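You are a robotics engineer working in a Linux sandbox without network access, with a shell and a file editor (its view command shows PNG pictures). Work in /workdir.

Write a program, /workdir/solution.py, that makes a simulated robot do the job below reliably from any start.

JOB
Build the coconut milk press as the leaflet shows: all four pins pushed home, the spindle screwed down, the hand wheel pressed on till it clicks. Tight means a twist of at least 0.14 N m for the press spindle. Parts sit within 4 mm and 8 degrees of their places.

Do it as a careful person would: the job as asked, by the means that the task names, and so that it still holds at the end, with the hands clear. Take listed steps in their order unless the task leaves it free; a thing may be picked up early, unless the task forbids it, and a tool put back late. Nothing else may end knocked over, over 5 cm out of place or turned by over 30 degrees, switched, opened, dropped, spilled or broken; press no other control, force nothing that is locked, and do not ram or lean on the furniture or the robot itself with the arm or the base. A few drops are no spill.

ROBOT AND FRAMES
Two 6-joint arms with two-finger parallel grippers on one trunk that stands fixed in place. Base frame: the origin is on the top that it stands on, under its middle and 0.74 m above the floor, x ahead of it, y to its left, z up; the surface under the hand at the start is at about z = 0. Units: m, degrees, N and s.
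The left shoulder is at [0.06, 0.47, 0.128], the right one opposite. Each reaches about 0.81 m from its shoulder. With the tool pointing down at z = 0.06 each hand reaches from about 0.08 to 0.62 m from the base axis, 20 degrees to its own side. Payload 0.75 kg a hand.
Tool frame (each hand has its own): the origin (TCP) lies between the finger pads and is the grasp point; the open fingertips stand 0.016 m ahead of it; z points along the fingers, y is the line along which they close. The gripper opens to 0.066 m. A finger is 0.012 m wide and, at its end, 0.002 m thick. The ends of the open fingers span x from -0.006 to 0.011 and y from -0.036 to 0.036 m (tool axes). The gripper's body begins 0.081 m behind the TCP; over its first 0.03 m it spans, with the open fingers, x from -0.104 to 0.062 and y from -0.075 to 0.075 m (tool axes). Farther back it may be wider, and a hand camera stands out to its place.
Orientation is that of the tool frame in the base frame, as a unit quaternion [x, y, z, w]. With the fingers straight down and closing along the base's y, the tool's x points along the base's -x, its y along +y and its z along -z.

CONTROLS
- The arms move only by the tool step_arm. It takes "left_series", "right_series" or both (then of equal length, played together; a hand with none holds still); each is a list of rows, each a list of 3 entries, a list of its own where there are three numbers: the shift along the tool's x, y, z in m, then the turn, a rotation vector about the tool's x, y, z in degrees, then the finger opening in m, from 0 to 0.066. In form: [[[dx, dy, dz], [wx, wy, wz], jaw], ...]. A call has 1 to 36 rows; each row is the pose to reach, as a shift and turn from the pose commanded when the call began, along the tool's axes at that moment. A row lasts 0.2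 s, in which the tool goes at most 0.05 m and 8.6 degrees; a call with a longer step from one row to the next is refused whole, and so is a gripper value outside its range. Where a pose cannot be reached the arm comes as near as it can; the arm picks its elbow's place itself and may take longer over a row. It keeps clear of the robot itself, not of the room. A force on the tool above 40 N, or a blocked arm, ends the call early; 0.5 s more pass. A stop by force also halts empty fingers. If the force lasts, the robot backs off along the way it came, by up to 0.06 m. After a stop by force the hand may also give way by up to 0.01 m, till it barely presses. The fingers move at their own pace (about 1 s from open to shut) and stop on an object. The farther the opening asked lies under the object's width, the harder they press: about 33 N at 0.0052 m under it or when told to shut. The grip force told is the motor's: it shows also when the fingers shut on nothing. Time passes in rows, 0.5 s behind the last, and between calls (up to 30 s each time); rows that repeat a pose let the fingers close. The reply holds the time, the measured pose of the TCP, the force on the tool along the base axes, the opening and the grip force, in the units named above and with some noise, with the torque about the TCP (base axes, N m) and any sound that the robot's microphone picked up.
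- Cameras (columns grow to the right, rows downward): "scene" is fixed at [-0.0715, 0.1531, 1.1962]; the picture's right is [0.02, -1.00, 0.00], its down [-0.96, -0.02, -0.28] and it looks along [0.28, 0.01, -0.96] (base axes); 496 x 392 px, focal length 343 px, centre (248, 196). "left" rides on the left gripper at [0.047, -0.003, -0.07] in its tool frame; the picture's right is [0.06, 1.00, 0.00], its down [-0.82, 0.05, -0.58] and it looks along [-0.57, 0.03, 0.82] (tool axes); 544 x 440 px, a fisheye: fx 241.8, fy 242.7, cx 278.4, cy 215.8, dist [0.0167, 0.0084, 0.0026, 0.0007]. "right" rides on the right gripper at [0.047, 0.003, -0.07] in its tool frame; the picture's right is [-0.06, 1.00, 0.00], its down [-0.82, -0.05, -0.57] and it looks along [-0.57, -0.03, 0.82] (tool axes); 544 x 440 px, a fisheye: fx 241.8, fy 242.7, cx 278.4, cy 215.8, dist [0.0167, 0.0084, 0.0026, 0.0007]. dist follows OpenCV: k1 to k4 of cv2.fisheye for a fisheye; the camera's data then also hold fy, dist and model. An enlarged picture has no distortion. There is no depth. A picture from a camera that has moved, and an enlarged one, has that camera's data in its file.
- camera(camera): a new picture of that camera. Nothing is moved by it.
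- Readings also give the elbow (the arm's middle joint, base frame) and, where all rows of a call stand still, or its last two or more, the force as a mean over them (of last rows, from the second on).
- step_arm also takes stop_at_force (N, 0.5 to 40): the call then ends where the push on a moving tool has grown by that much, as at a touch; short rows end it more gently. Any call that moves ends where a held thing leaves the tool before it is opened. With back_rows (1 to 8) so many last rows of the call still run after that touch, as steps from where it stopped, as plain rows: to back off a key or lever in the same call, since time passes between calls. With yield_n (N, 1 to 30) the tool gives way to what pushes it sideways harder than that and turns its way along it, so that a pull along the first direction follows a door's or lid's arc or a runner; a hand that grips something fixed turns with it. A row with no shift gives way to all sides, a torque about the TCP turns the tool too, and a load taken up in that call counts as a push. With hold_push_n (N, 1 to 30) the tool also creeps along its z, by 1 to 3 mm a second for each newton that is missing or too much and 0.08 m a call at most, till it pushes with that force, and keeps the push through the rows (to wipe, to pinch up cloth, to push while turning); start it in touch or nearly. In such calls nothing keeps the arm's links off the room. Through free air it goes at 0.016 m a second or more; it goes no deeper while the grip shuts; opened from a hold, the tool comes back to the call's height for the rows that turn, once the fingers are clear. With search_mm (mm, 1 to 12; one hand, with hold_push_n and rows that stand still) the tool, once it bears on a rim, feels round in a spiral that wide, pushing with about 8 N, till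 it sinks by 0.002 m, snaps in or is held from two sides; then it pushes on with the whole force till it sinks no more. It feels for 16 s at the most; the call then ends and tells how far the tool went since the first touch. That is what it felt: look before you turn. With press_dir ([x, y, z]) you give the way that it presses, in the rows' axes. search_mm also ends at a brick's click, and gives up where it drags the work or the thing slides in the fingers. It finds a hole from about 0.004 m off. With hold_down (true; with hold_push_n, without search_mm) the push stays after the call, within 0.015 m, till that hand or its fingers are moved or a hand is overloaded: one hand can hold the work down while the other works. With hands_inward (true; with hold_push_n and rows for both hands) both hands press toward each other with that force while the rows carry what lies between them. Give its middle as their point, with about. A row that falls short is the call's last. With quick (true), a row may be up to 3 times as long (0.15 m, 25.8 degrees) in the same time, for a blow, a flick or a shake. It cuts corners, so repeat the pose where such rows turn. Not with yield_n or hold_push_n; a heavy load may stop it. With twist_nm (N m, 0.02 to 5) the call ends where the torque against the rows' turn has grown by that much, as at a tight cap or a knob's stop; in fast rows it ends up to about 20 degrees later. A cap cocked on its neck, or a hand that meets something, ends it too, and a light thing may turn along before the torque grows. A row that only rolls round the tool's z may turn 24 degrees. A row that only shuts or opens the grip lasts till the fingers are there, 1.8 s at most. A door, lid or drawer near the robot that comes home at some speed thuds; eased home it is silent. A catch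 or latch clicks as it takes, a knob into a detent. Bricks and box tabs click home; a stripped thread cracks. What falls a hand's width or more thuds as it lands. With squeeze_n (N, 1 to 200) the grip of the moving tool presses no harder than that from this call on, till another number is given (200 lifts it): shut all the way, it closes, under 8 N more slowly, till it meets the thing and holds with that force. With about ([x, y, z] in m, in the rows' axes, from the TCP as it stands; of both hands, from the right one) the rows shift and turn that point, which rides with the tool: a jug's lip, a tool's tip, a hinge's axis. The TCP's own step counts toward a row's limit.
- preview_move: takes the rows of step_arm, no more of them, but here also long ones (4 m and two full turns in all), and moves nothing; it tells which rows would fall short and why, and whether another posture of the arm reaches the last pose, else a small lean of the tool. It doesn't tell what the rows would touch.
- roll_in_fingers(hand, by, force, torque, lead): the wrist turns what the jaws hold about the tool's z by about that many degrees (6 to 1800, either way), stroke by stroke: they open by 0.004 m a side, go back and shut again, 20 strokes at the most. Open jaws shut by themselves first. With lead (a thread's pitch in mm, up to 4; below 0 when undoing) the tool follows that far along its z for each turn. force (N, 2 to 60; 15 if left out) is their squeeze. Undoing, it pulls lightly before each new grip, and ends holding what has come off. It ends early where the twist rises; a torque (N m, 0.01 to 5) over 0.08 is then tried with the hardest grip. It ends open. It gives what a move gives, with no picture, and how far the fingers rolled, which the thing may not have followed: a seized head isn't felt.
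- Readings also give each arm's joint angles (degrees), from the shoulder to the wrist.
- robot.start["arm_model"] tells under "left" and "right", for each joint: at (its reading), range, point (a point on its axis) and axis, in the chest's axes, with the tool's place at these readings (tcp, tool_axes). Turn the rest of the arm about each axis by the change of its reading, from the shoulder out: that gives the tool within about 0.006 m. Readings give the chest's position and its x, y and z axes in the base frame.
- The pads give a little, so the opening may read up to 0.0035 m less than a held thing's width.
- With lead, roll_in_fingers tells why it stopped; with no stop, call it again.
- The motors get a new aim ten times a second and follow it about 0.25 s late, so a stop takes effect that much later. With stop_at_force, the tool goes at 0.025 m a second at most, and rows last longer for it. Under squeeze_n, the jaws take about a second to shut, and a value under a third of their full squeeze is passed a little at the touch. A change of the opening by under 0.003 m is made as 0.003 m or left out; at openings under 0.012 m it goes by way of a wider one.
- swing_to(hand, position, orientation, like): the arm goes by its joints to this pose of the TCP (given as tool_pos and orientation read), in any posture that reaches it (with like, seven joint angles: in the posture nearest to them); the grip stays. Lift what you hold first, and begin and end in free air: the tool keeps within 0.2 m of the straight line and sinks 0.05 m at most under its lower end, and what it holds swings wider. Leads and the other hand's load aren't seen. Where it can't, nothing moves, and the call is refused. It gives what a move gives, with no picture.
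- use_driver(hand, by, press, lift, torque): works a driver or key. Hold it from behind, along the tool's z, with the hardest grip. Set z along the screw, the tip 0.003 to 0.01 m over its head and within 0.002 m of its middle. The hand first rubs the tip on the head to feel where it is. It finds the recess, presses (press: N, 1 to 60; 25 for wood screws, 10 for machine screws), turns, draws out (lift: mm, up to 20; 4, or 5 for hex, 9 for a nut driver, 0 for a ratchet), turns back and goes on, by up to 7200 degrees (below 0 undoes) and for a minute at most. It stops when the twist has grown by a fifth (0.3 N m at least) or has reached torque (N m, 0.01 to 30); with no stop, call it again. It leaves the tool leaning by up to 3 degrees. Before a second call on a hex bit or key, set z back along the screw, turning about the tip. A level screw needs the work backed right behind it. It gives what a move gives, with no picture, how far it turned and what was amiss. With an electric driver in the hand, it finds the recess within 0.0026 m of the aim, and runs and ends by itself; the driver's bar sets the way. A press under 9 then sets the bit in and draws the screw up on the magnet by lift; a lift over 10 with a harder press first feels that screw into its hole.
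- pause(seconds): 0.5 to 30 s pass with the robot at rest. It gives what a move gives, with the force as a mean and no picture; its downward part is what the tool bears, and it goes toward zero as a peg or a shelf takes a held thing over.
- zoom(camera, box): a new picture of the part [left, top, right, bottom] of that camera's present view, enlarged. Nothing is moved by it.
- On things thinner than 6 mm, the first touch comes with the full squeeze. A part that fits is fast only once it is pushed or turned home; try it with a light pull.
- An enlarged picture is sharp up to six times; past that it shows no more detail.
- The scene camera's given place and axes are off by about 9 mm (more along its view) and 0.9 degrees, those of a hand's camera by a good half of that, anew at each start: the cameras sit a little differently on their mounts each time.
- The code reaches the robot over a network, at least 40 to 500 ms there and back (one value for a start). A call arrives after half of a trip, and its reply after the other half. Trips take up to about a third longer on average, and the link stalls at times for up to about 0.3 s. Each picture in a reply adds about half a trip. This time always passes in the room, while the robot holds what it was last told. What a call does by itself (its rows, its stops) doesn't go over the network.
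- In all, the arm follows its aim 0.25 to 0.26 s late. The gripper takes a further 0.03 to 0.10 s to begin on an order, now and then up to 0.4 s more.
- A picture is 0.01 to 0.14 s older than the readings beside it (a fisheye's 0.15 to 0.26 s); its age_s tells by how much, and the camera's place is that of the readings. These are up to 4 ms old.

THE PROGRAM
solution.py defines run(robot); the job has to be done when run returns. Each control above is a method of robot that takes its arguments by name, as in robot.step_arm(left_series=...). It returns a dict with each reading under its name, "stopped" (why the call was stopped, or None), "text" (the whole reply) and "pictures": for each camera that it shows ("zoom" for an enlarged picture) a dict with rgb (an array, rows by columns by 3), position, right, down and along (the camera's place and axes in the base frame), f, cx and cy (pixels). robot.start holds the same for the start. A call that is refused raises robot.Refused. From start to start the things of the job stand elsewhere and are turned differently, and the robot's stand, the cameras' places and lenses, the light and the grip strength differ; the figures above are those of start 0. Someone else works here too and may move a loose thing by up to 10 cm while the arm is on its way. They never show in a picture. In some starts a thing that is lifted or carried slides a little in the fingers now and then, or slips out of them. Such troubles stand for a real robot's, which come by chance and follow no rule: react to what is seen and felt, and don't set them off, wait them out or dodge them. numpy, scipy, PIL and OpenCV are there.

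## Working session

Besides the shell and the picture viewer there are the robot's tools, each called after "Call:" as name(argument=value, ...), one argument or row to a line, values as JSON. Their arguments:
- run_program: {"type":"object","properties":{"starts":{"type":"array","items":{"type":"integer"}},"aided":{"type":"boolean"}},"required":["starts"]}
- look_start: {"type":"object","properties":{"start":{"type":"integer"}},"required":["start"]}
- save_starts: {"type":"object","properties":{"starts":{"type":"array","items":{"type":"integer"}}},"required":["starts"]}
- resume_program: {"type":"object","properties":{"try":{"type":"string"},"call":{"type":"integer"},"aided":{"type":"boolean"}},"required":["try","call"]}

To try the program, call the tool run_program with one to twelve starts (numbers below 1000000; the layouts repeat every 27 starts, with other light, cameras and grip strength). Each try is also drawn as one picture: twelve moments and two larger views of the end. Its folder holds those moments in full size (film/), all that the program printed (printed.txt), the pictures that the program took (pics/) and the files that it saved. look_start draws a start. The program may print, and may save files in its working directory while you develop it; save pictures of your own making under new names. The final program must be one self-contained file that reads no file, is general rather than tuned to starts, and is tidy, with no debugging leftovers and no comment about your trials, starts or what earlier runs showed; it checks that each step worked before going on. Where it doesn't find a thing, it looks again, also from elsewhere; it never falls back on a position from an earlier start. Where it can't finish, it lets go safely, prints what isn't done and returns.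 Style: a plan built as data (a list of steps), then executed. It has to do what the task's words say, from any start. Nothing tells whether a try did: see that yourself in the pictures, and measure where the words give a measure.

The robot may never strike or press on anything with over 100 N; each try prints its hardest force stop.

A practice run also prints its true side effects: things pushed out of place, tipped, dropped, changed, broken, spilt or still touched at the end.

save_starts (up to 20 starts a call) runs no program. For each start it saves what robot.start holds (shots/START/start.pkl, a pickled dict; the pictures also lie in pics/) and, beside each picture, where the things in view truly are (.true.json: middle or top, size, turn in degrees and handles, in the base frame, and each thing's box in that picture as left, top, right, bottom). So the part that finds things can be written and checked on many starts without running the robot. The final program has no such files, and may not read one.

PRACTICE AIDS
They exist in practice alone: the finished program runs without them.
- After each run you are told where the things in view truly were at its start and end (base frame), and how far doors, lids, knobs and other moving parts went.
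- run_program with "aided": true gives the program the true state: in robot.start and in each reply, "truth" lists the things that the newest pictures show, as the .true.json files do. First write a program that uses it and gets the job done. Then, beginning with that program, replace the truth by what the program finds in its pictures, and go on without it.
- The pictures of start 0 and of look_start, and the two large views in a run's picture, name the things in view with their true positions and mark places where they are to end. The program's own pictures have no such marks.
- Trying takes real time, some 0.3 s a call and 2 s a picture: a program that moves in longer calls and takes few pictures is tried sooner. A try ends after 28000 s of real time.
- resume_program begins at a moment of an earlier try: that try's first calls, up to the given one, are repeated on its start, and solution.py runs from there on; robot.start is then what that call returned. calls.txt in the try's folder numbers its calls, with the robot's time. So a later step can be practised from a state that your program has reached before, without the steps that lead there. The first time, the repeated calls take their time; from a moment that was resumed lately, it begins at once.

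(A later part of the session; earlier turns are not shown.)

```bash
cd /workdir; ls; wc -l src/* solution.py
```

```text
__pycache__
data
exp
lg.sh
mk.sh
mont.py
odd.sh
pics
runs
shots
solution.py
src
start0
   114 src/a_geom.py
   206 src/b_shapes.py
    84 src/c_parts.py
   198 src/d_vision.py
   211 src/e_arm.py
   131 src/f_plan.py
   250 src/g_motion.py
    99 src/h_kinds.py
   195 src/i_find.py
   188 src/j_bench.py
   139 src/k_scout.py
   390 src/l_fit.py
   171 src/m_build.py
    73 src/n_run.py
  2530 solution.py
  4979 total
```

```bash
cd /workdir; cat src/l_fit.py
```

```text
# ---------------------------------------------------------------- choosing how to move a part

def moved(pose, vector):
    return frame(None, vector) @ pose


def push(way, newtons):
    return np.r_[way * newtons, 0, 0, 0]


class Seat:
    """A place for a part: `pose` in the frame of `host`; lengths in mm.

    The hand takes the part `depth` far in along `way`, with `play` to either side and its point `lead` first.
    It lets go `short` of the place, and the rest of the way is pressed or screwed.
    """

    def __init__(self, host, pose, depth, play, way=-EZ, lead=0.0, short=0.0, force=4.0):
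        self.host, self.offset, self.heading, self.force = host, pose, np.array(way), force
        self.depth, self.play, self.lead, self.short = depth * MM, play * MM, lead * MM, short * MM

    def way(self, bench):
        return bench.pose(self.host)[:3, :3] @ self.heading

    def home(self, bench):
        return bench.pose(self.host) @ self.offset

    def pose(self, bench):
        return moved(self.home(bench), -self.short * self.way(bench))


class Hop:
    """One move of a part: the hand takes it by `grasp` and leaves it in the seat, turned by `like`."""

    def __init__(self, name, hand, grasp, seat, like, cost):
        self.name, self.hand, self.grasp, self.seat, self.like, self.cost = name, hand, grasp, seat, like, cost


def standoffs(kind, grasps):
    """How far behind each grasp the hand has to be to be clear of the part."""
    backs = np.array([0.035, 0.05, 0.065, 0.08, 0.1])
    poses = grasps[:, None] @ np.array([shift(z=-back) for back in backs])
    room = Obstacles([(kind.shape, np.eye(4))], floor=-1.0).room(poses, hand_balls(kind.jaw))
    return backs[np.minimum((room < 0.012).sum(1), len(backs) - 1)]


class Planner:
    """Chooses hands, grasps and, where one grasp won't do, a spot on the bench to take a new one."""

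    def __init__(self, bench):
        self.bench, self.shunned = bench, []

    def costs(self, hand, tools, obstacles, balls, least=1.5 * MM):
        """The awkwardness of tool poses, more so for those that have given trouble."""
        cost = awkwardness(hand, tools, obstacles, balls, least)
        for other, tool in self.shunned:
            near = np.linalg.norm(tools[..., :3, 3] - tool[:3, 3], axis=-1) < 0.02
            cost += 2.0 * (other == hand) * near * ((tools[..., :3, :3] * tool[:3, :3]).sum((-1, -2)) > 2.8)
        return cost

    def grasp_costs(self, hand, name, poses, grasps, rise):
        """The cost of each grasp (columns) of the part at each of the poses (rows)."""
        kind = self.bench.things[name]
        obstacles, balls = self.bench.obstacles(hand, [name], False), hand_balls(kind.jaw)
        tools = poses[:, None] @ grasps
        cost = self.costs(hand, tools, obstacles, balls)
        i, j = np.nonzero(np.isfinite(cost))
        if len(i):
            behind = tools[i, j].copy()
            behind[:, :3, 3] -= behind[:, :3, 2] * standoffs(kind, grasps)[j, None]
            for there in (behind, (behind + tools[i, j]) / 2, moved(tools[i, j], rise)):
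                cost[i, j] += 0.2 * awkwardness(hand, there, obstacles, balls)
        return cost

    def free_spots(self, name):
        """Resting poses of the part on free parts of the bench."""
        kind, obstacles = self.bench.things[name], self.bench.obstacles('left', [name], False)
        obstacles.floor = -1.0
        rest = min(kind.rests, key=lambda rest: abs(abs(rest[2, 2]) - abs(self.bench.pose(name)[2, 2])))
        yaws = [0] if kind.period(rest) == 1 else range(0, 360, 45)
        poses = np.array([shift(x, y) @ turn(EZ, yaw) @ rest for x in np.arange(0.1, 0.56, 0.03)
                          for y in np.arange(-0.25, 0.6, 0.03) for yaw in yaws])
        poses = poses[obstacles.room(poses, kind.skin) > 0.015]
        middle = np.abs(poses[:, 1, 3] - (self.bench.pose(name)[1, 3] + 0.1) / 4) + 0.5 * np.abs(poses[:, 0, 3] - 0.25)
        return poses[np.argsort(middle + DICE.uniform(0, 0.15, len(poses)))[:90]]

    def direct(self, name, seat, out):
        """Each hand's best hop straight into the seat, and its costs of each grasp at the start and at the end."""
        kind, bench = self.bench.things[name], self.bench
        likes, spin = seat.pose(bench) @ kind.turns, kind.levelling(bench.pose(name))
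        starts, ends, hops = {}, {}, []
        for hand in SIDE:
            starts[hand] = self.grasp_costs(hand, name, (bench.pose(name) @ spin)[None], kind.grasps, out)[0]
            into = self.grasp_costs(hand, name, likes[:1] if kind.round else likes, kind.grasps,
                                    -seat.way(bench) * (seat.depth + 0.025))
            into = 1.5 * (into[0, np.array(kind.turned)] if kind.round else into)
            total, ends[hand] = starts[hand] + into, into.min(0)
            like, grasp = np.unravel_index(total.argmin(), total.shape)
            hops.append(Hop(name, hand, spin @ kind.grasps[grasp], seat, kind.turns[like] @ inv(spin), total[like, grasp]))
        return hops, starts, ends

    def relayed(self, name, starts, ends):
        """Each hand's best hop to a free spot, from where a second hop leads on."""
        kind, spots = self.bench.things[name], self.free_spots(name)
        spin, onward, hops = kind.levelling(self.bench.pose(name)), np.full(len(spots), np.inf), []

        def at_spots(hand, costs):
            useful = [i for i in np.argsort(costs)[:120] if np.isfinite(costs[i])] or [0]
            return self.grasp_costs(hand, name, spots, kind.grasps[useful], 0.04 * EZ) + costs[useful], useful

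        for hand in SIDE if len(spots) else ():
            onward = np.minimum(onward, at_spots(hand, ends[hand])[0].min(1))
        for hand in SIDE if len(spots) else ():
            total, useful = at_spots(hand, starts[hand])
            total += onward[:, None] + 3.0
            spot, grasp = np.unravel_index(total.argmin(), total.shape)
            hops.append(Hop(name, hand, spin @ kind.grasps[useful[grasp]], Seat(None, spots[spot], 3, 4), inv(spin), total[spot, grasp]))
        return hops

    def next_hop(self, outs, seat):
        """The first move of the easiest way of one of these parts, each with its way out, into the seat."""
        options = {name: self.direct(name, seat, out) for name, out in outs.items()}
        hops = [hop for option in options.values() for hop in option[0]]
        if min(hop.cost for hop in hops) > 5.0:
            for name in sorted(options, key=lambda name: min(map(np.min, options[name][1].values())))[:2]:
                hops += self.relayed(name, *options[name][1:])
        hop = min(hops, key=lambda hop: hop.cost)
        log('hops', [(h.name, h.hand[0], h.seat.host, round(float(h.cost), 1)) for h in hops if np.isfinite(h.cost)], 'tilt %.0f' % angle(hop.grasp[:3, 2], -EZ))  # dev
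        if not np.isfinite(hop.cost):
            raise Trouble('no grasp brings the %s to its place' % hop.name)
        return hop

    def way_down(self, name, hand):
        """The hop that leaves a part, as it is held, on a free spot."""
        kind, grasp = self.bench.things[name], inv(self.bench.belief.value[name])
        spots = self.free_spots(name)
        cost = self.grasp_costs(hand, name, spots, kind.turns @ grasp, 0.04 * EZ)
        if not np.isfinite(cost).any():
            raise Trouble('there is no spot to put the %s down' % name)
        spot, like = np.unravel_index(cost.argmin(), cost.shape)
        return Hop(name, hand, grasp, Seat(None, spots[spot], 3, 4), kind.turns[like], cost[spot, like])


# ---------------------------------------------------------------- taking a part and putting it in its place

SEARCH = [(0, 0), (0, 0), (0.8, 0), (-0.4, 0.7), (-0.4, -0.7), (-1.2, 0), (0.6, 1), (0.6, -1)]


def own_doubt(kind, millimetres, degrees):
    """A doubt in the part's own axes that leaves a round part's turn about its axis alone."""
    return doubt(millimetres, np.array([degrees, degrees, 0.01 if kind.round else degrees]))


class Fitter:
    """Brings parts into their seats, checks them there, and clears up after trouble."""

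    def __init__(self, robot):
        self.bench = Bench(robot)
        self.belief, self.scout, self.planner = self.bench.belief, Scout(self.bench), Planner(self.bench)
        self.left_in, self.filled = {}, {}
        self.retreats, self.venture = {}, None

    # ---- taking

    def way_out(self, name):
        """The shift that frees a part from where it lies."""
        seat = self.left_in.get(name)
        if seat is None or self.offset(name, seat)[0] > 0.02:
            return 0.045 * EZ
        return -seat.way(self.bench) * max(seat.depth + seat.short - self.offset(name, seat)[1] + 0.02, 0.02)

    def sight(self, hop, millimetres):
        """Looks at the part from the hand; tells where to grip it, or forgets it if it isn't there."""
        bench, kind = self.bench, self.bench.things[hop.name]
        jolt = kind.resting_doubt(bench.pose(hop.name), millimetres, millimetres)
        if not (bench.inspect(hop.hand, hop.name, jolt) or bench.inspect(hop.hand, hop.name, 4 * jolt)):
            self.scout.mistaken.append((kind, bench.pose(hop.name)))
            bench.forget(hop.name)
            raise Trouble('the %s is not where it was' % hop.name)
        return self.reachable(hop, bench.pose(hop.name) @ hop.grasp)

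    def reachable(self, hop, tool):
        bench = self.bench
        obstacles, balls = bench.obstacles(hop.hand, [hop.name], False), hand_balls(bench.things[hop.name].jaw)
        if leeway(bench.arms[hop.hand].solve(tool)) < -5 or obstacles.room(tool, balls) < -2.5 * MM:
            raise Trouble('the hand has no room with the %s as it is now' % hop.name)
        return tool

    def pick(self, hop):
        bench, name, hand = self.bench, hop.name, hop.hand
        arm, kind, out = bench.arms[hand], bench.things[name], self.way_out(name)
        back = shift(z=-standoffs(kind, hop.grasp[None])[0])
        self.venture = hand, bench.pose(name) @ hop.grasp
        bench.park(OTHER[hand])
        arm.jaw = OPEN
        bench.go(hand, arm.solve(bench.pose(name) @ hop.grasp @ back))
        grasp = self.sight(hop, 8)
        arm.jaw, self.retreats[hand] = kind.jaw, (grasp @ back, kind.jaw)
        arm.line(grasp @ back)
        arm.line(grasp @ shift(z=-0.024))
        grasp = self.sight(hop, 3)
        arm.settle(grasp @ shift(z=-0.022), PAD, 1.0 * MM, 3)
        arm.line(grasp, 0.008)
        arm.settle(grasp, PAD, 0.8 * MM, 3)
        log('at grasp', six(inv(grasp) @ arm.pose))  # dev
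        arm.grip(0.0)
        log('gripped', arm.width, bench.link.reply[hand + '_grasp_force'])  # dev
        if not self.grips(name, hand):
            self.belief.loosen(name, kind.resting_doubt(bench.pose(name), 5, 5))
            raise Trouble('the hand missed the %s' % name)
        self.belief.hang(name, hand)
        self.left_in.pop(name, None)
        self.retreats[hand] = moved(arm.pose, out), kind.jaw
        arm.line(moved(arm.pose, out), 0.01)
        del self.retreats[hand]
        self.look_in_hand(name, hand, 1.2, 2.5)
        log('in hand', six(hop.grasp @ self.belief.value[name]), arm.width)  # dev

    def grips(self, name, hand):
        width = self.bench.things[name].width
        return max(0.3 * width, width - 0.006) < self.bench.arms[hand].width < width + 0.006

    def slide(self, name, millimetres, degrees):
        """The covariance of a held part's shift between the pads and its turn about them."""
        link = adjoint(inv(self.belief.value[name]) @ frame(None, PAD))
        link[5] *= not self.bench.things[name].round
        return link @ doubt(millimetres * np.array([1, 0.6, 1]), degrees) @ link.T

    def look_in_hand(self, name, hand, millimetres=0.3, degrees=0.5):
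        self.belief.loosen(name, self.slide(name, millimetres, degrees))
        if not self.grips(name, hand):
            raise Trouble('the %s is not in the hand' % name)
        if not self.bench.inspect(hand, name, self.slide(name, 4, 5)):
            self.bench.inspect(hand, name, self.slide(name, 9, 14))

    # ---- putting

    def seated_tool(self, hop):
        """The tool's pose when the part, as it is held now, is in its seat."""
        kind, held = self.bench.things[hop.name], self.belief.value[hop.name]
        goal = hop.seat.pose(self.bench) @ hop.like
        if kind.round:
            goal = kind.nearest(goal, goal @ hop.grasp @ held)
        return goal @ inv(held)

    def lead(self, hop):
        """The point of the part that enters first, in the tool frame."""
        return carry(self.belief.value[hop.name], inv(hop.like)[:3] @ np.r_[0, 0, hop.seat.lead, 1])

    def depth_left(self, hop):
        lead = self.lead(hop)
        off = carry(self.seated_tool(hop), lead) - carry(self.bench.pose(hop.hand), lead)
        log('     off', -off / MM, self.bench.link.reply[hop.hand + '_wrist_force'])  # dev
        return off @ hop.seat.way(self.bench)

    def line_up(self, hop, millimetres, degrees):
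        self.look_in_hand(hop.name, hop.hand, millimetres, degrees)
        if hop.seat.host:
            self.bench.inspect(hop.hand, hop.seat.host)
        self.reachable(hop, self.seated_tool(hop))

    def enter(self, hop, aside):
        """Lines the part up before the seat's mouth and feels it in; tells whether it went in."""
        arm, seat, way = self.bench.arms[hop.hand], hop.seat, hop.seat.way(self.bench)
        arm.line(moved(self.seated_tool(hop), -way * (seat.depth + 0.007)), 0.008)
        self.line_up(hop, 0.2, 0.3)
        mouth, lead = moved(self.seated_tool(hop), aside - way * seat.depth), self.lead(hop)
        arm.settle(moved(mouth, -way * 0.002), lead, max(0.3 * seat.play, 0.45 * MM))
        log('hover', aside / MM), self.depth_left(hop)  # dev
        for _ in range(4):
            arm.nudge(moved(mouth, way * min(0.004, seat.depth)), lead)
            if self.depth_left(hop) < seat.depth - min(0.003, seat.depth - 0.002):
                self.look_in_hand(hop.name, hop.hand, 0.3, 1.0)
                return self.depth_left(hop) < seat.depth - min(0.0025, seat.depth - 0.002)
        return False

    def lower(self, hop):
        """Takes the part the rest of the way; tells whether it got there."""
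        arm, seat, way = self.bench.arms[hop.hand], hop.seat, hop.seat.way(self.bench)
        left, stuck = self.depth_left(hop), 0
        while left > MM and stuck < (4 if left > 0.002 else 1):
            step = min(0.012, left + 0.001)
            goal = moved(self.seated_tool(hop), -way * (left - step))
            if stuck > 1:
                arm.stir(moved(goal, -way * step), way, 0.6 * stuck * MM, seat.force)
            else:
                arm.line(goal, 0.004, push(way, stuck * seat.force / 2))
            before, left = left, self.depth_left(hop)
            stuck = stuck + 1 if before - left < 0.3 * step else 0
        return left < 0.0025

    def let_go(self, hop):
        name, hand = hop.name, hop.hand
        arm, kind = self.bench.arms[hand], self.bench.things[name]
        arm.relax()
        self.retreats[hand] = arm.pose @ shift(z=-standoffs(kind, inv(self.belief.value[name])[None])[0]), kind.jaw
        self.belief.hang(name, None)
        self.belief.loosen(name, own_doubt(kind, 1.0, 1.5))
        self.left_in[name] = hop.seat
        arm.grip(kind.jaw)
        arm.line(self.retreats.pop(hand)[0], 0.012)
        arm.grip(OPEN)

    def put(self, hop):
        bench, hand, seat = self.bench, hop.hand, hop.seat
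        arm, way = bench.arms[hand], seat.way(bench)
        self.venture = hand, self.reachable(hop, self.seated_tool(hop))
        before = moved(self.seated_tool(hop), -way * (seat.depth + 0.025))
        bench.go(hand, arm.solve(before))
        self.retreats[hand] = before, bench.things[hop.name].jaw
        self.line_up(hop, 0.3, 0.5)
        across = np.linalg.svd(way[None])[2][1:]
        for aside in SEARCH:
            if self.enter(hop, seat.play * np.array(aside) @ across) and self.lower(hop):
                return self.let_go(hop)
        raise Trouble('the %s does not go in' % hop.name)

    # ---- checking

    def offset(self, name, seat):
        """How far the part lies beside its place and short of it, and by how many degrees it is turned."""
        kind, pose, way = self.bench.things[name], self.bench.pose(name), seat.way(self.bench)
        home = kind.nearest(seat.home(self.bench), pose)
        off = carry(home, kind.shape.middle) - carry(pose, kind.shape.middle)
        log('   offset', name, -off / MM, '%.1f deg' % gap(home, pose)[1])  # dev
        return norm(off - (off @ way) * way), off @ way, gap(home, pose)[1]

    def sits(self, name, seat, hand, short, jolt):
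        """Tells whether the part is in its seat, at most `short` of its place; it gets a second and a third look."""
        bench, seen = self.bench, 0
        for look in range(3):
            hand = bench.visit(name) if look or hand is None else hand
            if seat.host:
                bench.inspect(hand, seat.host)
            if bench.inspect(hand, name, jolt):
                aside, left, degrees = self.offset(name, seat)
                if aside < 3.3 * MM and -3 * MM < left < short and degrees < 6:
                    return True
                seen += 1
                if seen == 2:
                    break
        if not seen:
            bench.forget(name)
        return False

    def fit(self, kind, seat):
        """Brings a part of this kind into the seat, and checks it there."""
        for _ in range(4):
            self.scout.review()
            names = [name for name in kind.names if name in self.scout.loose()]
            names = [name for name in names if self.left_in.get(name) is seat] or names
            if not names:
                raise Trouble('the %s is not to be found' % kind.name)
            hop = self.planner.next_hop({name: self.way_out(name) for name in names}, seat)
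            self.pick(hop)
            self.put(hop)
            if hop.seat is seat:
                return self.accept(hop.name, seat, hop.hand)
            self.bench.inspect(hop.hand, hop.name, own_doubt(kind, 3, 5))
        raise Trouble('the %s gets no nearer to its place' % kind.name)

    def accept(self, name, seat, hand):
        kind = self.bench.things[name]
        if not self.sits(name, seat, hand, seat.short + 3 * MM, own_doubt(kind, 3, 5)):
            raise Trouble('the %s does not sit in its place' % name)
        pose = self.bench.pose(name)
        self.belief.relabel(name, min(kind.turns, key=lambda like: gap(pose @ like, seat.home(self.bench))[1]))
        self.filled[seat] = name
        self.scout.settled.add(name)

    # ---- after trouble

    def recover(self):
        """Leaves both hands empty and in free air."""
        self.planner.shunned += [self.venture] if self.venture else []
        self.venture = None
        for hand, arm in self.bench.arms.items():
            for name in self.bench.held(hand):
                if not self.grips(name, hand):
                    self.bench.forget(name)
            if hand in self.retreats:
                pose, jaw = self.retreats.pop(hand)
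                if not self.bench.held(hand):
                    arm.grip(jaw)
                arm.line(pose, 0.008)
            for name in self.bench.held(hand):
                self.look_in_hand(name, hand, 2, 3)
                self.put(self.planner.way_down(name, hand))
```

```bash
cd /workdir; cat src/m_build.py src/n_run.py exp/devlog.py; cat mk.sh lg.sh odd.sh
```

```text
# ---------------------------------------------------------------- pressing and screwing

SCREW_PITCH, SCREW_GRIP, TIGHT = 2.0 * MM, 68 * MM, 0.15


class Builder(Fitter):
    """Finishes what the fitter leaves short of its place."""

    def unseat(self, seat):
        self.scout.settled.discard(self.filled.pop(seat))

    def confirm(self, seat, hand, short, reach):
        """Tells whether a part that may have gone `reach` mm along its axis is at most `short` of its place."""
        name = self.filled[seat]
        if self.sits(name, seat, hand, short, own_doubt(self.bench.things[name], np.array([1, 1, reach]), 2)):
            return True
        if name not in self.bench.things or self.offset(name, seat)[0] > 0.005:
            self.unseat(seat)
        return False

    # ---- pressing

    def pusher(self, name, start, end, way):
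        """The hand, its turn and the point of its shut fingertips that push best from start to end."""
        count, best = 2500, (np.inf, None, None, None)
        turns = (hinge(True, DICE.uniform(-110, 110, count)) @ hinge(False, -DICE.uniform(0, 80, count)) @ DOWN
                 @ hinge(True, DICE.uniform(-180, 180, count)))
        ahead = way @ turns[:, :3, :3]
        turns, ahead = turns[ahead[:, 2] > 0.5], ahead[ahead[:, 2] > 0.5]
        tips = np.c_[np.clip(25 * ahead[:, 0], -5, 7), np.zeros(len(ahead)), np.full(len(ahead), 17)] * MM
        turns[:, :3, 3] = -np.einsum('nij,nj->ni', turns[:, :3, :3], tips)
        for hand in SIDE:
            obstacles = self.bench.obstacles(hand, [name], False)
            cost = 3 * (1 - ahead[:, 2]) + 4 * ahead[:, 1] ** 2
            for point, share in ((start - 0.025 * way, 0.3), (start, 0.3), (end, 0.5)):
                cost = cost + share * self.planner.costs(hand, moved(turns, point), obstacles, hand_balls(0.0), 3 * MM)
            i = cost.argmin()
            best = min(best, (cost[i], hand, turns[i], tips[i]), key=lambda option: option[0])
        if best[1] is None:
            raise Trouble('no hand reaches the %s to press it' % name)
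        log('pusher', '%.1f' % best[0], best[1], way @ best[2][:3, :3])  # dev
        return best[1:]

    def press(self, seat, face, enough):
        """Pushes a part toward its place by a point on it, ever harder till `enough(newtons, metres left)`."""
        bench, name, way = self.bench, self.filled[seat], seat.way(self.bench)
        hand, turned, tip = self.pusher(name, carry(bench.pose(name), face), carry(seat.home(bench), face), way)
        arm, kind = bench.arms[hand], bench.things[name]
        before = moved(turned, carry(bench.pose(name), face) - 0.025 * way)
        self.venture = hand, before
        bench.park(OTHER[hand])
        bench.go(hand, arm.solve(before))
        bench.inspect(hand, seat.host)
        bench.inspect(hand, name, own_doubt(kind, 2, 2))
        start = carry(bench.pose(name), face)
        end = start + way * self.offset(name, seat)[1]
        end += (np.eye(3) - np.outer(way, way)) @ (carry(seat.home(bench), face) - end) / 2
        self.retreats[hand] = before, 0.0
        arm.grip(0.0)
        arm.line(moved(turned, start - 0.004 * way), 0.008)
        arm.settle(moved(turned, start - 0.003 * way), tip, 0.8 * MM, 3)
        force, left = 0.0, (end - carry(arm.pose, tip)) @ way
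        with contextlib.suppress(Stopped):
            while force < 33:
                step = np.clip(left, 0.001, 0.008)
                arm.line(moved(turned, end - way * (left - step)), 0.004, np.r_[way, np.cross(turned[:3, :3] @ tip, way)] * force)
                earlier, left = left, (end - carry(arm.pose, tip)) @ way
                log('  press', force, (carry(arm.pose, tip) - end) / MM, bench.link.reply[hand + '_wrist_force'])  # dev
                if enough(force, left):
                    break
                force += 4 * (earlier - left < 0.5 * step or left < 0.001)
        self.belief.put(name, moved(kind.nearest(seat.home(bench), bench.pose(name)), -way * max(left, 0)), own_doubt(kind, 3, 2))
        arm.line(moved(turned, end - way * (max(left, 0) + 0.025)), 0.008)
        del self.retreats[hand]
        arm.grip(OPEN)
        return hand

    def push_home(self, seat):
        for firm in (12, 24):
            hand = self.press(seat, np.zeros(3), lambda force, left: force >= firm and left < 1.5 * MM)
            if self.confirm(seat, hand, 1.5 * MM, 8):
                return
            if seat not in self.filled:
                break
        raise Trouble('a pin does not go home')

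    def click_on(self, seat):
        link = self.bench.link
        link.sounds = ''
        hand = self.press(seat, np.array([0, 0, 30 * MM]), lambda force, left: 'snap' in link.sounds or 'click' in link.sounds)
        if not self.confirm(seat, hand, 2.5 * MM, 3):
            raise Trouble('the wheel does not go on')

    # ---- screwing

    def spanner(self, name):
        """The hand and its tool poses, about the spindle's collar, for the best clockwise stroke."""
        yaws, options = np.arange(720, 0, -5.0), []
        collar = carry(self.bench.pose(name), SCREW_GRIP * EZ)
        for hand in SIDE:
            obstacles = self.bench.obstacles(hand, [name], False)
            for tilt in (10, 20, 28, 36, 45):
                for flip in HALF_ROUND:
                    turns = hinge(True, yaws) @ turn(EY, tilt) @ DOWN @ flip @ frame(None, -PAD)
                    tools = moved(turns, collar)
                    cost = self.planner.costs(hand, tools, obstacles, hand_balls(0.045))
                    cost[1:][np.abs(np.diff(posture(hand, tools), axis=0)).max(1) > 14] = np.inf
                    for count in (9, 15, 21, 27, 33):
                        worst = np.lib.stride_tricks.sliding_window_view(cost, count).max(1)
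                        first = worst.argmin()
                        options.append((worst[first] + 130 / count, hand, turns[first:first + count]))
        cost, hand, turns = min(options, key=lambda option: option[0])
        if not np.isfinite(cost):
            raise Trouble('no hand can turn the spindle')
        log('spanner %.1f' % cost, hand, len(turns), 'tilt %.0f' % angle(turns[0, :3, 2], -EZ))  # dev
        return hand, turns

    def stroke(self, name, hand, turns, torque):
        """Grips the collar, turns it till the stroke ends or the torque is there, and opens; tells the degrees."""
        arm, collar = self.bench.arms[hand], carry(self.bench.pose(name), SCREW_GRIP * EZ)
        tools, whole = moved(turns, collar), 5.0 * (len(turns) - 1)
        here = np.argmin([gap(tool, arm.pose)[1] for tool in tools])
        arm.follow(arm.solve(tools[here::-1]))
        arm.settle(tools[0], PAD, 0.7 * MM, 2)
        arm.grip(0.0)
        if not self.grips(name, hand):
            raise Trouble('the hand missed the spindle')
        tools[:, 2, 3] -= np.linspace(0, whole / 360 * SCREW_PITCH, len(tools))
        try:
            arm.follow(arm.solve(tools[1:]), push(-EZ, 3), twist_nm=torque)
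            arm.relax()
            degrees = None
        except Stopped:
            degrees = gap(tools[0], arm.pose)[1]
        log('stroke', degrees, self.bench.link.reply[hand + '_wrist_torque'], self.bench.link.reply[hand + '_wrist_force'])  # dev
        arm.grip(0.044)
        arm.regain()
        return degrees

    def screw_down(self, seat):
        """Turns the spindle, stroke by stroke, till it bears on the plunger and twice holds against the wrist."""
        bench, name = self.bench, self.filled[seat]
        hand, turns = self.spanner(name)
        arm, kind, held = bench.arms[hand], bench.things[name], 0
        middle = moved(turns[len(turns) // 2], carry(bench.pose(name), SCREW_GRIP * EZ))
        self.venture = hand, middle
        bench.park(OTHER[hand])
        arm.jaw = OPEN
        bench.go(hand, arm.solve(middle @ shift(z=-0.045)))
        heights = []
        while held < 2:
            bench.inspect(hand, seat.host)
            self.belief.loosen(name, own_doubt(kind, np.array([0.2, 0.2, 0.8]), 0.2))
            bench.inspect(hand, name, own_doubt(kind, np.array([0.5, 0.5, 2]), 0.5))
            heights.append(self.offset(name, seat)[1])
            if len(heights) > 3 * 360 / (5 * len(turns)) and heights[-int(3 * 360 / (5 * len(turns))) - 1] - heights[-1] < SCREW_PITCH / 2:
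                if heights[-1] < 1.5 * MM:
                    break
                raise Trouble('the spindle turns without going down')
            if len(heights) == 1:
                self.retreats[hand], arm.jaw = (middle @ shift(z=-0.045), 0.044), 0.044
                arm.line(moved(turns[len(turns) // 2], carry(bench.pose(name), SCREW_GRIP * EZ)), 0.008)
            stopped = self.stroke(name, hand, turns, TIGHT * (1 + 0.3 * held)) is not None
            self.retreats[hand] = arm.pose @ shift(z=-0.045), 0.044
            held = held + 1 if stopped and heights[-1] < 2.5 * MM else 0
        arm.line(self.retreats.pop(hand)[0], 0.01)
        arm.grip(OPEN)
        if not self.confirm(seat, hand, 2 * MM, 1):
            raise Trouble('the spindle is not down')


# ---------------------------------------------------------------- the plan

def at(x, y, z):
    return shift(x * MM, y * MM, z * MM)


def pin_seat(host, y, z):
    return Seat(host, at(-45, y, z) @ turn(EY, 90), depth=24, play=1.8, way=EX, lead=76.5, short=32.5, force=8)


Step = collections.namedtuple('Step', 'words part seat finish', defaults=[None])

PLAN = [
    Step('stand the cup in its ring', 'cup', Seat('base', at(CUP_X, 0, PLATE), depth=5.3, play=1.4)),
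    Step('set the pan on the pedestal, spout over the cup', 'pan', Seat('base', at(0, 0, 46.3), depth=5, play=1.4)),
    Step('lay the drain disc in the pan', 'disc', Seat('base', at(0, 0, 53.1), depth=15.2, play=2)),
    Step('stand the sleeve on the disc', 'sleeve', Seat('disc', at(0, 0, 5), depth=6, play=2)),
    Step('lower the plunger into the sleeve', 'plunger', Seat('sleeve', at(0, 0, 6), depth=52, play=1.5)),
    Step('stand the right upright in its mortise', 'upright', Seat('base', at(0, -POST_Y, 16.1), depth=30, play=1.8)),
    Step('stand the left upright in its mortise', 'upright', Seat('base', at(0, POST_Y, 16.1), depth=30, play=1.8)),
    Step('lay the beam on the uprights', 'beam', Seat('base', at(0, 0, 158.1), depth=30, play=1.8)),
    Step('push the lower right pin home', 'pin', pin_seat('base', -POST_Y, 31.2), Builder.push_home),
    Step('push the lower left pin home', 'pin', pin_seat('base', POST_Y, 31.2), Builder.push_home),
    Step('push the upper right pin home', 'pin', pin_seat('beam', -POST_Y, 15), Builder.push_home),
    Step('push the upper left pin home', 'pin', pin_seat('beam', POST_Y, 15), Builder.push_home),
    Step('screw the spindle down tight', 'spindle', Seat('beam', at(0, 0, -22.6), depth=40, play=1.5, short=14.5),
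         Builder.screw_down),
    Step('press the hand wheel on till it clicks', 'wheel', Seat('spindle', at(0, 0, 72.3), depth=5, play=1.2, short=8.7),
         Builder.click_on),
]


def persist(builder, action, tries):
    """Does something, clearing up and beginning anew after each trouble; tells whether it worked."""
    for attempt in range(tries):
        try:
            if attempt:
                builder.recover()
            action()
            return True
        except (Trouble, builder.bench.link.robot.Refused) as trouble:
            print('Trouble: %s.' % trouble)
            log('TROUBLE', trouble)  # dev
    return False


def carry_out(builder, step):
    if step.seat not in builder.filled:
        builder.fit(KINDS[step.part], step.seat)
    if step.finish:
        step.finish(builder, step.seat)
    builder.venture = None


def run(robot):
    robot = Counted(robot)  # dev
    builder = Builder(robot) if fresh(robot) else None  # dev: builder = Builder(robot)
    builder, first = resumed(robot, builder)  # dev
    undone = list(PLAN)
    del undone[:max(first, 0)]  # dev
    if first >= 0 or persist(builder, builder.scout.begin, 3):  # dev: if persist(builder, builder.scout.begin, 3):
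        checkpoint(builder, len(PLAN) - len(undone))  # dev
        while undone and persist(builder, lambda: carry_out(builder, undone[0]), 7):
            undone.pop(0)
            checkpoint(builder, len(PLAN) - len(undone))  # dev
    persist(builder, lambda: [builder.recover()] + [builder.bench.park(hand) for hand in SIDE], 4)
    for step in undone:
        print('Not done: %s.' % step.words)
    if not undone:
        print('The press is built.')
    finale(builder)  # dev


import pickle, os, time
np.set_printoptions(suppress=True,linewidth=170,precision=1)
def six(M): return np.r_[M[:3,3]*1000,np.degrees(rotvec(M))].round(1)
LOGF=[None]; CALLS=[0]; SEEN=[]
def log(*a):
    if LOGF[0] is None: LOGF[0]=open('log.txt','w')
    LOGF[0].write('%d '%CALLS[0]+' '.join(map(str,a))+'\n'); LOGF[0].flush()
def seen(bench,view,name,shape,others,hidden,m,good,jolted):
    cam=bench.pose((view.camera,'camera')); k=len(SEEN); SEEN.append(0)
    log('   see#%d'%k,view.camera,name,'q%.2f w%d s%.1f'%(m.quality,m.weight,m.surprise),six(inv(bench.pose(name))@m.pose),('' if good else 'BAD')+('JOLT' if jolted else ''))
    with open('seen.pkl','ab') as f:
        pickle.dump(dict(k=k,name=name,camera=view.camera,jpg=cv2.imencode('.jpg',view.rgb,[1,96])[1],f=view.focal,c=view.centre,cam=cam,prior=bench.pose(name),cov=bench.belief.spread(name,(view.camera,'camera')),found=m.pose,q=m.quality,widths=view.widths,
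            things={n:(kd.name,bench.pose(n)) for n,kd in bench.things.items()},tools={h:bench.pose(h) for h in SIDE},joints={h:bench.belief.wrist(h)[0] for h in SIDE}),f)
class Counted:
    def __init__(s,robot): s.r=robot; s.start=robot.start; s.Refused=robot.Refused; s.truth=None
    def __getattr__(s,n):
        def f(**k):
            CALLS[0]+=1; r=getattr(s.r,n)(**k)
            if r.get('truth'): s.truth=r['truth']
            snd=[l for l in r.get('text','').split('\n') if any(w in l for w in('sound','heard','click','thud','crack'))]
            if snd: log('SOUND',snd)
            open('texts.txt','a').write('#%d %s\n%s\n'%(CALLS[0],n,r.get('text','')))
            return r
        return f
TRUE={'steel cup':('cup',0),'spouted drip pan':('pan',90),'drain disc':('disc',0),'perforated sleeve':('sleeve',0),'wooden plunger':('plunger',0),'pine upright':('upright',-90),'cross beam':('beam',90),'cross pin':('pin',90),'press spindle':('spindle',90),'hand wheel':('wheel',30),'upright holder':('holder',90),'pin rest':('rest',90)}
def true_poses(things):
    out=[]
    for t in things:
        if t['name'] not in TRUE: continue
        k,dy=TRUE[t['name']]; K=KINDS[k]; P=shift(*t['centre'][:2])@turn(EZ,t['yaw']+dy)
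        if k=='pin': P=P@shift(-0.038,0,0.014)@turn(EY,90)
        elif k=='upright' and t['tilt']>45: P=P@turn(EZ,90)@K.rests[1 if t['foot_top_z'][1]<0.028 else 2]
        else: P=P@K.rests[0]
        out.append((k,P))
    return out
def register():
    import sys,types
    m=sys.modules['devmod']=types.ModuleType('devmod')
    for n,c in list(globals().items()):
        if isinstance(c,type) and c.__module__ in (__name__,'devmod'): c.__module__='devmod'; setattr(m,n,c)
def shared():
    return {**{'kind:'+n:k for n,k in KINDS.items()},**{'seat:%d'%i:s.seat for i,s in enumerate(PLAN)}}
def checkpoint(builder,tag):
    register(); bench=builder.bench; ids={id(v):k for k,v in shared().items()}; ids[id(bench.link.robot)]='robot'
    class P(pickle.Pickler):
        def persistent_id(s,o): return ids.get(id(o))
    field=bench.clutter.field; bench.clutter.field=None
    with open('cp_%s.pkl'%tag,'wb') as f: P(f).dump((builder,CALLS[0]))
    bench.clutter.field=field
    log('CHECKPOINT',tag,'call',CALLS[0],'clock',bench.link.reply.get('clock'),'cpu %.0f'%time.process_time())
def resumed(robot,builder):
    if builder is not None: return builder,-1
    path=open('/workdir/exp/resume.txt').read().strip(); register(); S=shared(); S['robot']=robot
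    class U(pickle.Unpickler):
        def persistent_load(s,k): return S[k]
    builder,CALLS[0]=U(open(path,'rb')).load(); builder.bench.clutter=Clutter(builder.bench.clutter.heights)
    return builder,int(path.split('cp_')[1][:-4])
def fresh(robot): return robot.start['clock']<1
def finale(builder):
    b=builder.bench
    v=b.eyes.look('scene',carry(b.pose('base'),[(x,y,z) for x in (-0.13,0.06) for y in (-0.13,0.13) for z in (0,0.25)]),0.01)
    cv2.imwrite('final.jpg',v.rgb[:,:,::-1]); log('END cpu %.0f'%time.process_time())
def truth_vs(bench,name):
    T=[P for k,P in true_poses(bench.link.robot.truth or []) if k==bench.things[name].name]
    raw=[t for t in bench.link.robot.truth or [] if TRUE.get(t['name'],(0,))[0]==bench.things[name].name]
    if raw:
        t=min(raw,key=lambda t:norm(np.array(t['centre'])-carry(bench.pose(name),bench.things[name].shape.middle)))
        log('TRUTH',name,t['centre'],t['yaw'],t['tilt'],t['foot_top_z'],'belief',(carry(bench.pose(name),bench.things[name].shape.middle)*1000).round(1))
def charted(scout,finders):
    h=scout.bench.clutter.heights; im=cv2.applyColorMap(np.clip(h/0.3*255,0,255).astype(np.uint8),cv2.COLORMAP_JET); im[h==0]=40; im[(h==0)&(scout.tops>0)]=90
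    im=cv2.resize(im,None,fx=5,fy=5,interpolation=cv2.INTER_NEAREST)
    for n,k in scout.bench.things.items():
        for p in carry(scout.bench.pose(n),k.skin[:,:3]): cv2.circle(im,tuple(((p[:2]-SQUARES[0,0,:2])/SQUARE*5+2)[::-1].astype(int)),1,(255,255,255),-1)
    cv2.imwrite('chart%d.png'%CALLS[0],im[::-1,::-1])
    for i,f in enumerate(finders):
        o=f.view.rgb[:,:,::-1].copy(); o[(f.covered>0)&(cv2.erode(f.covered,np.ones((3,3)))==0)]=(0,0,255); cv2.imwrite('view%d_%d.jpg'%(CALLS[0],i),o)
def truth_all(bench):
    T=true_poses(bench.link.robot.truth or [])
    log('ERR',' '.join('%s:%.0f'%(n.replace(' ',''),1000*min([norm((carry(P,k.shape.middle)-carry(bench.pose(n),k.shape.middle))[:2]) for kk,P in T if kk==k.name]+[0.999])) for n,k in bench.things.items()))
#!/bin/bash
# dev build
cd /workdir; cat src/[a-y]_*.py exp/devlog.py ${1:+exp/$1.py} > solution.py; python3 -m py_compile solution.py
#!/bin/bash
# lg.sh RUN [from-pattern] [width]
sed -n "/${2:-.}/,\$p" /workdir/runs/$1*/log.txt | sed -E 's/np.float64\(([^)]*)\)/\1/g; s/ +/ /g; s/\[ /[/g' | cut -c1-${3:-170}
#!/bin/bash
awk '/^#/{c=$1;next} !/^left_|^right_|^chest|^clock|times; it|joints allow|^$/{print c,$0}' /workdir/runs/$1*/texts.txt | cut -c1-200
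```

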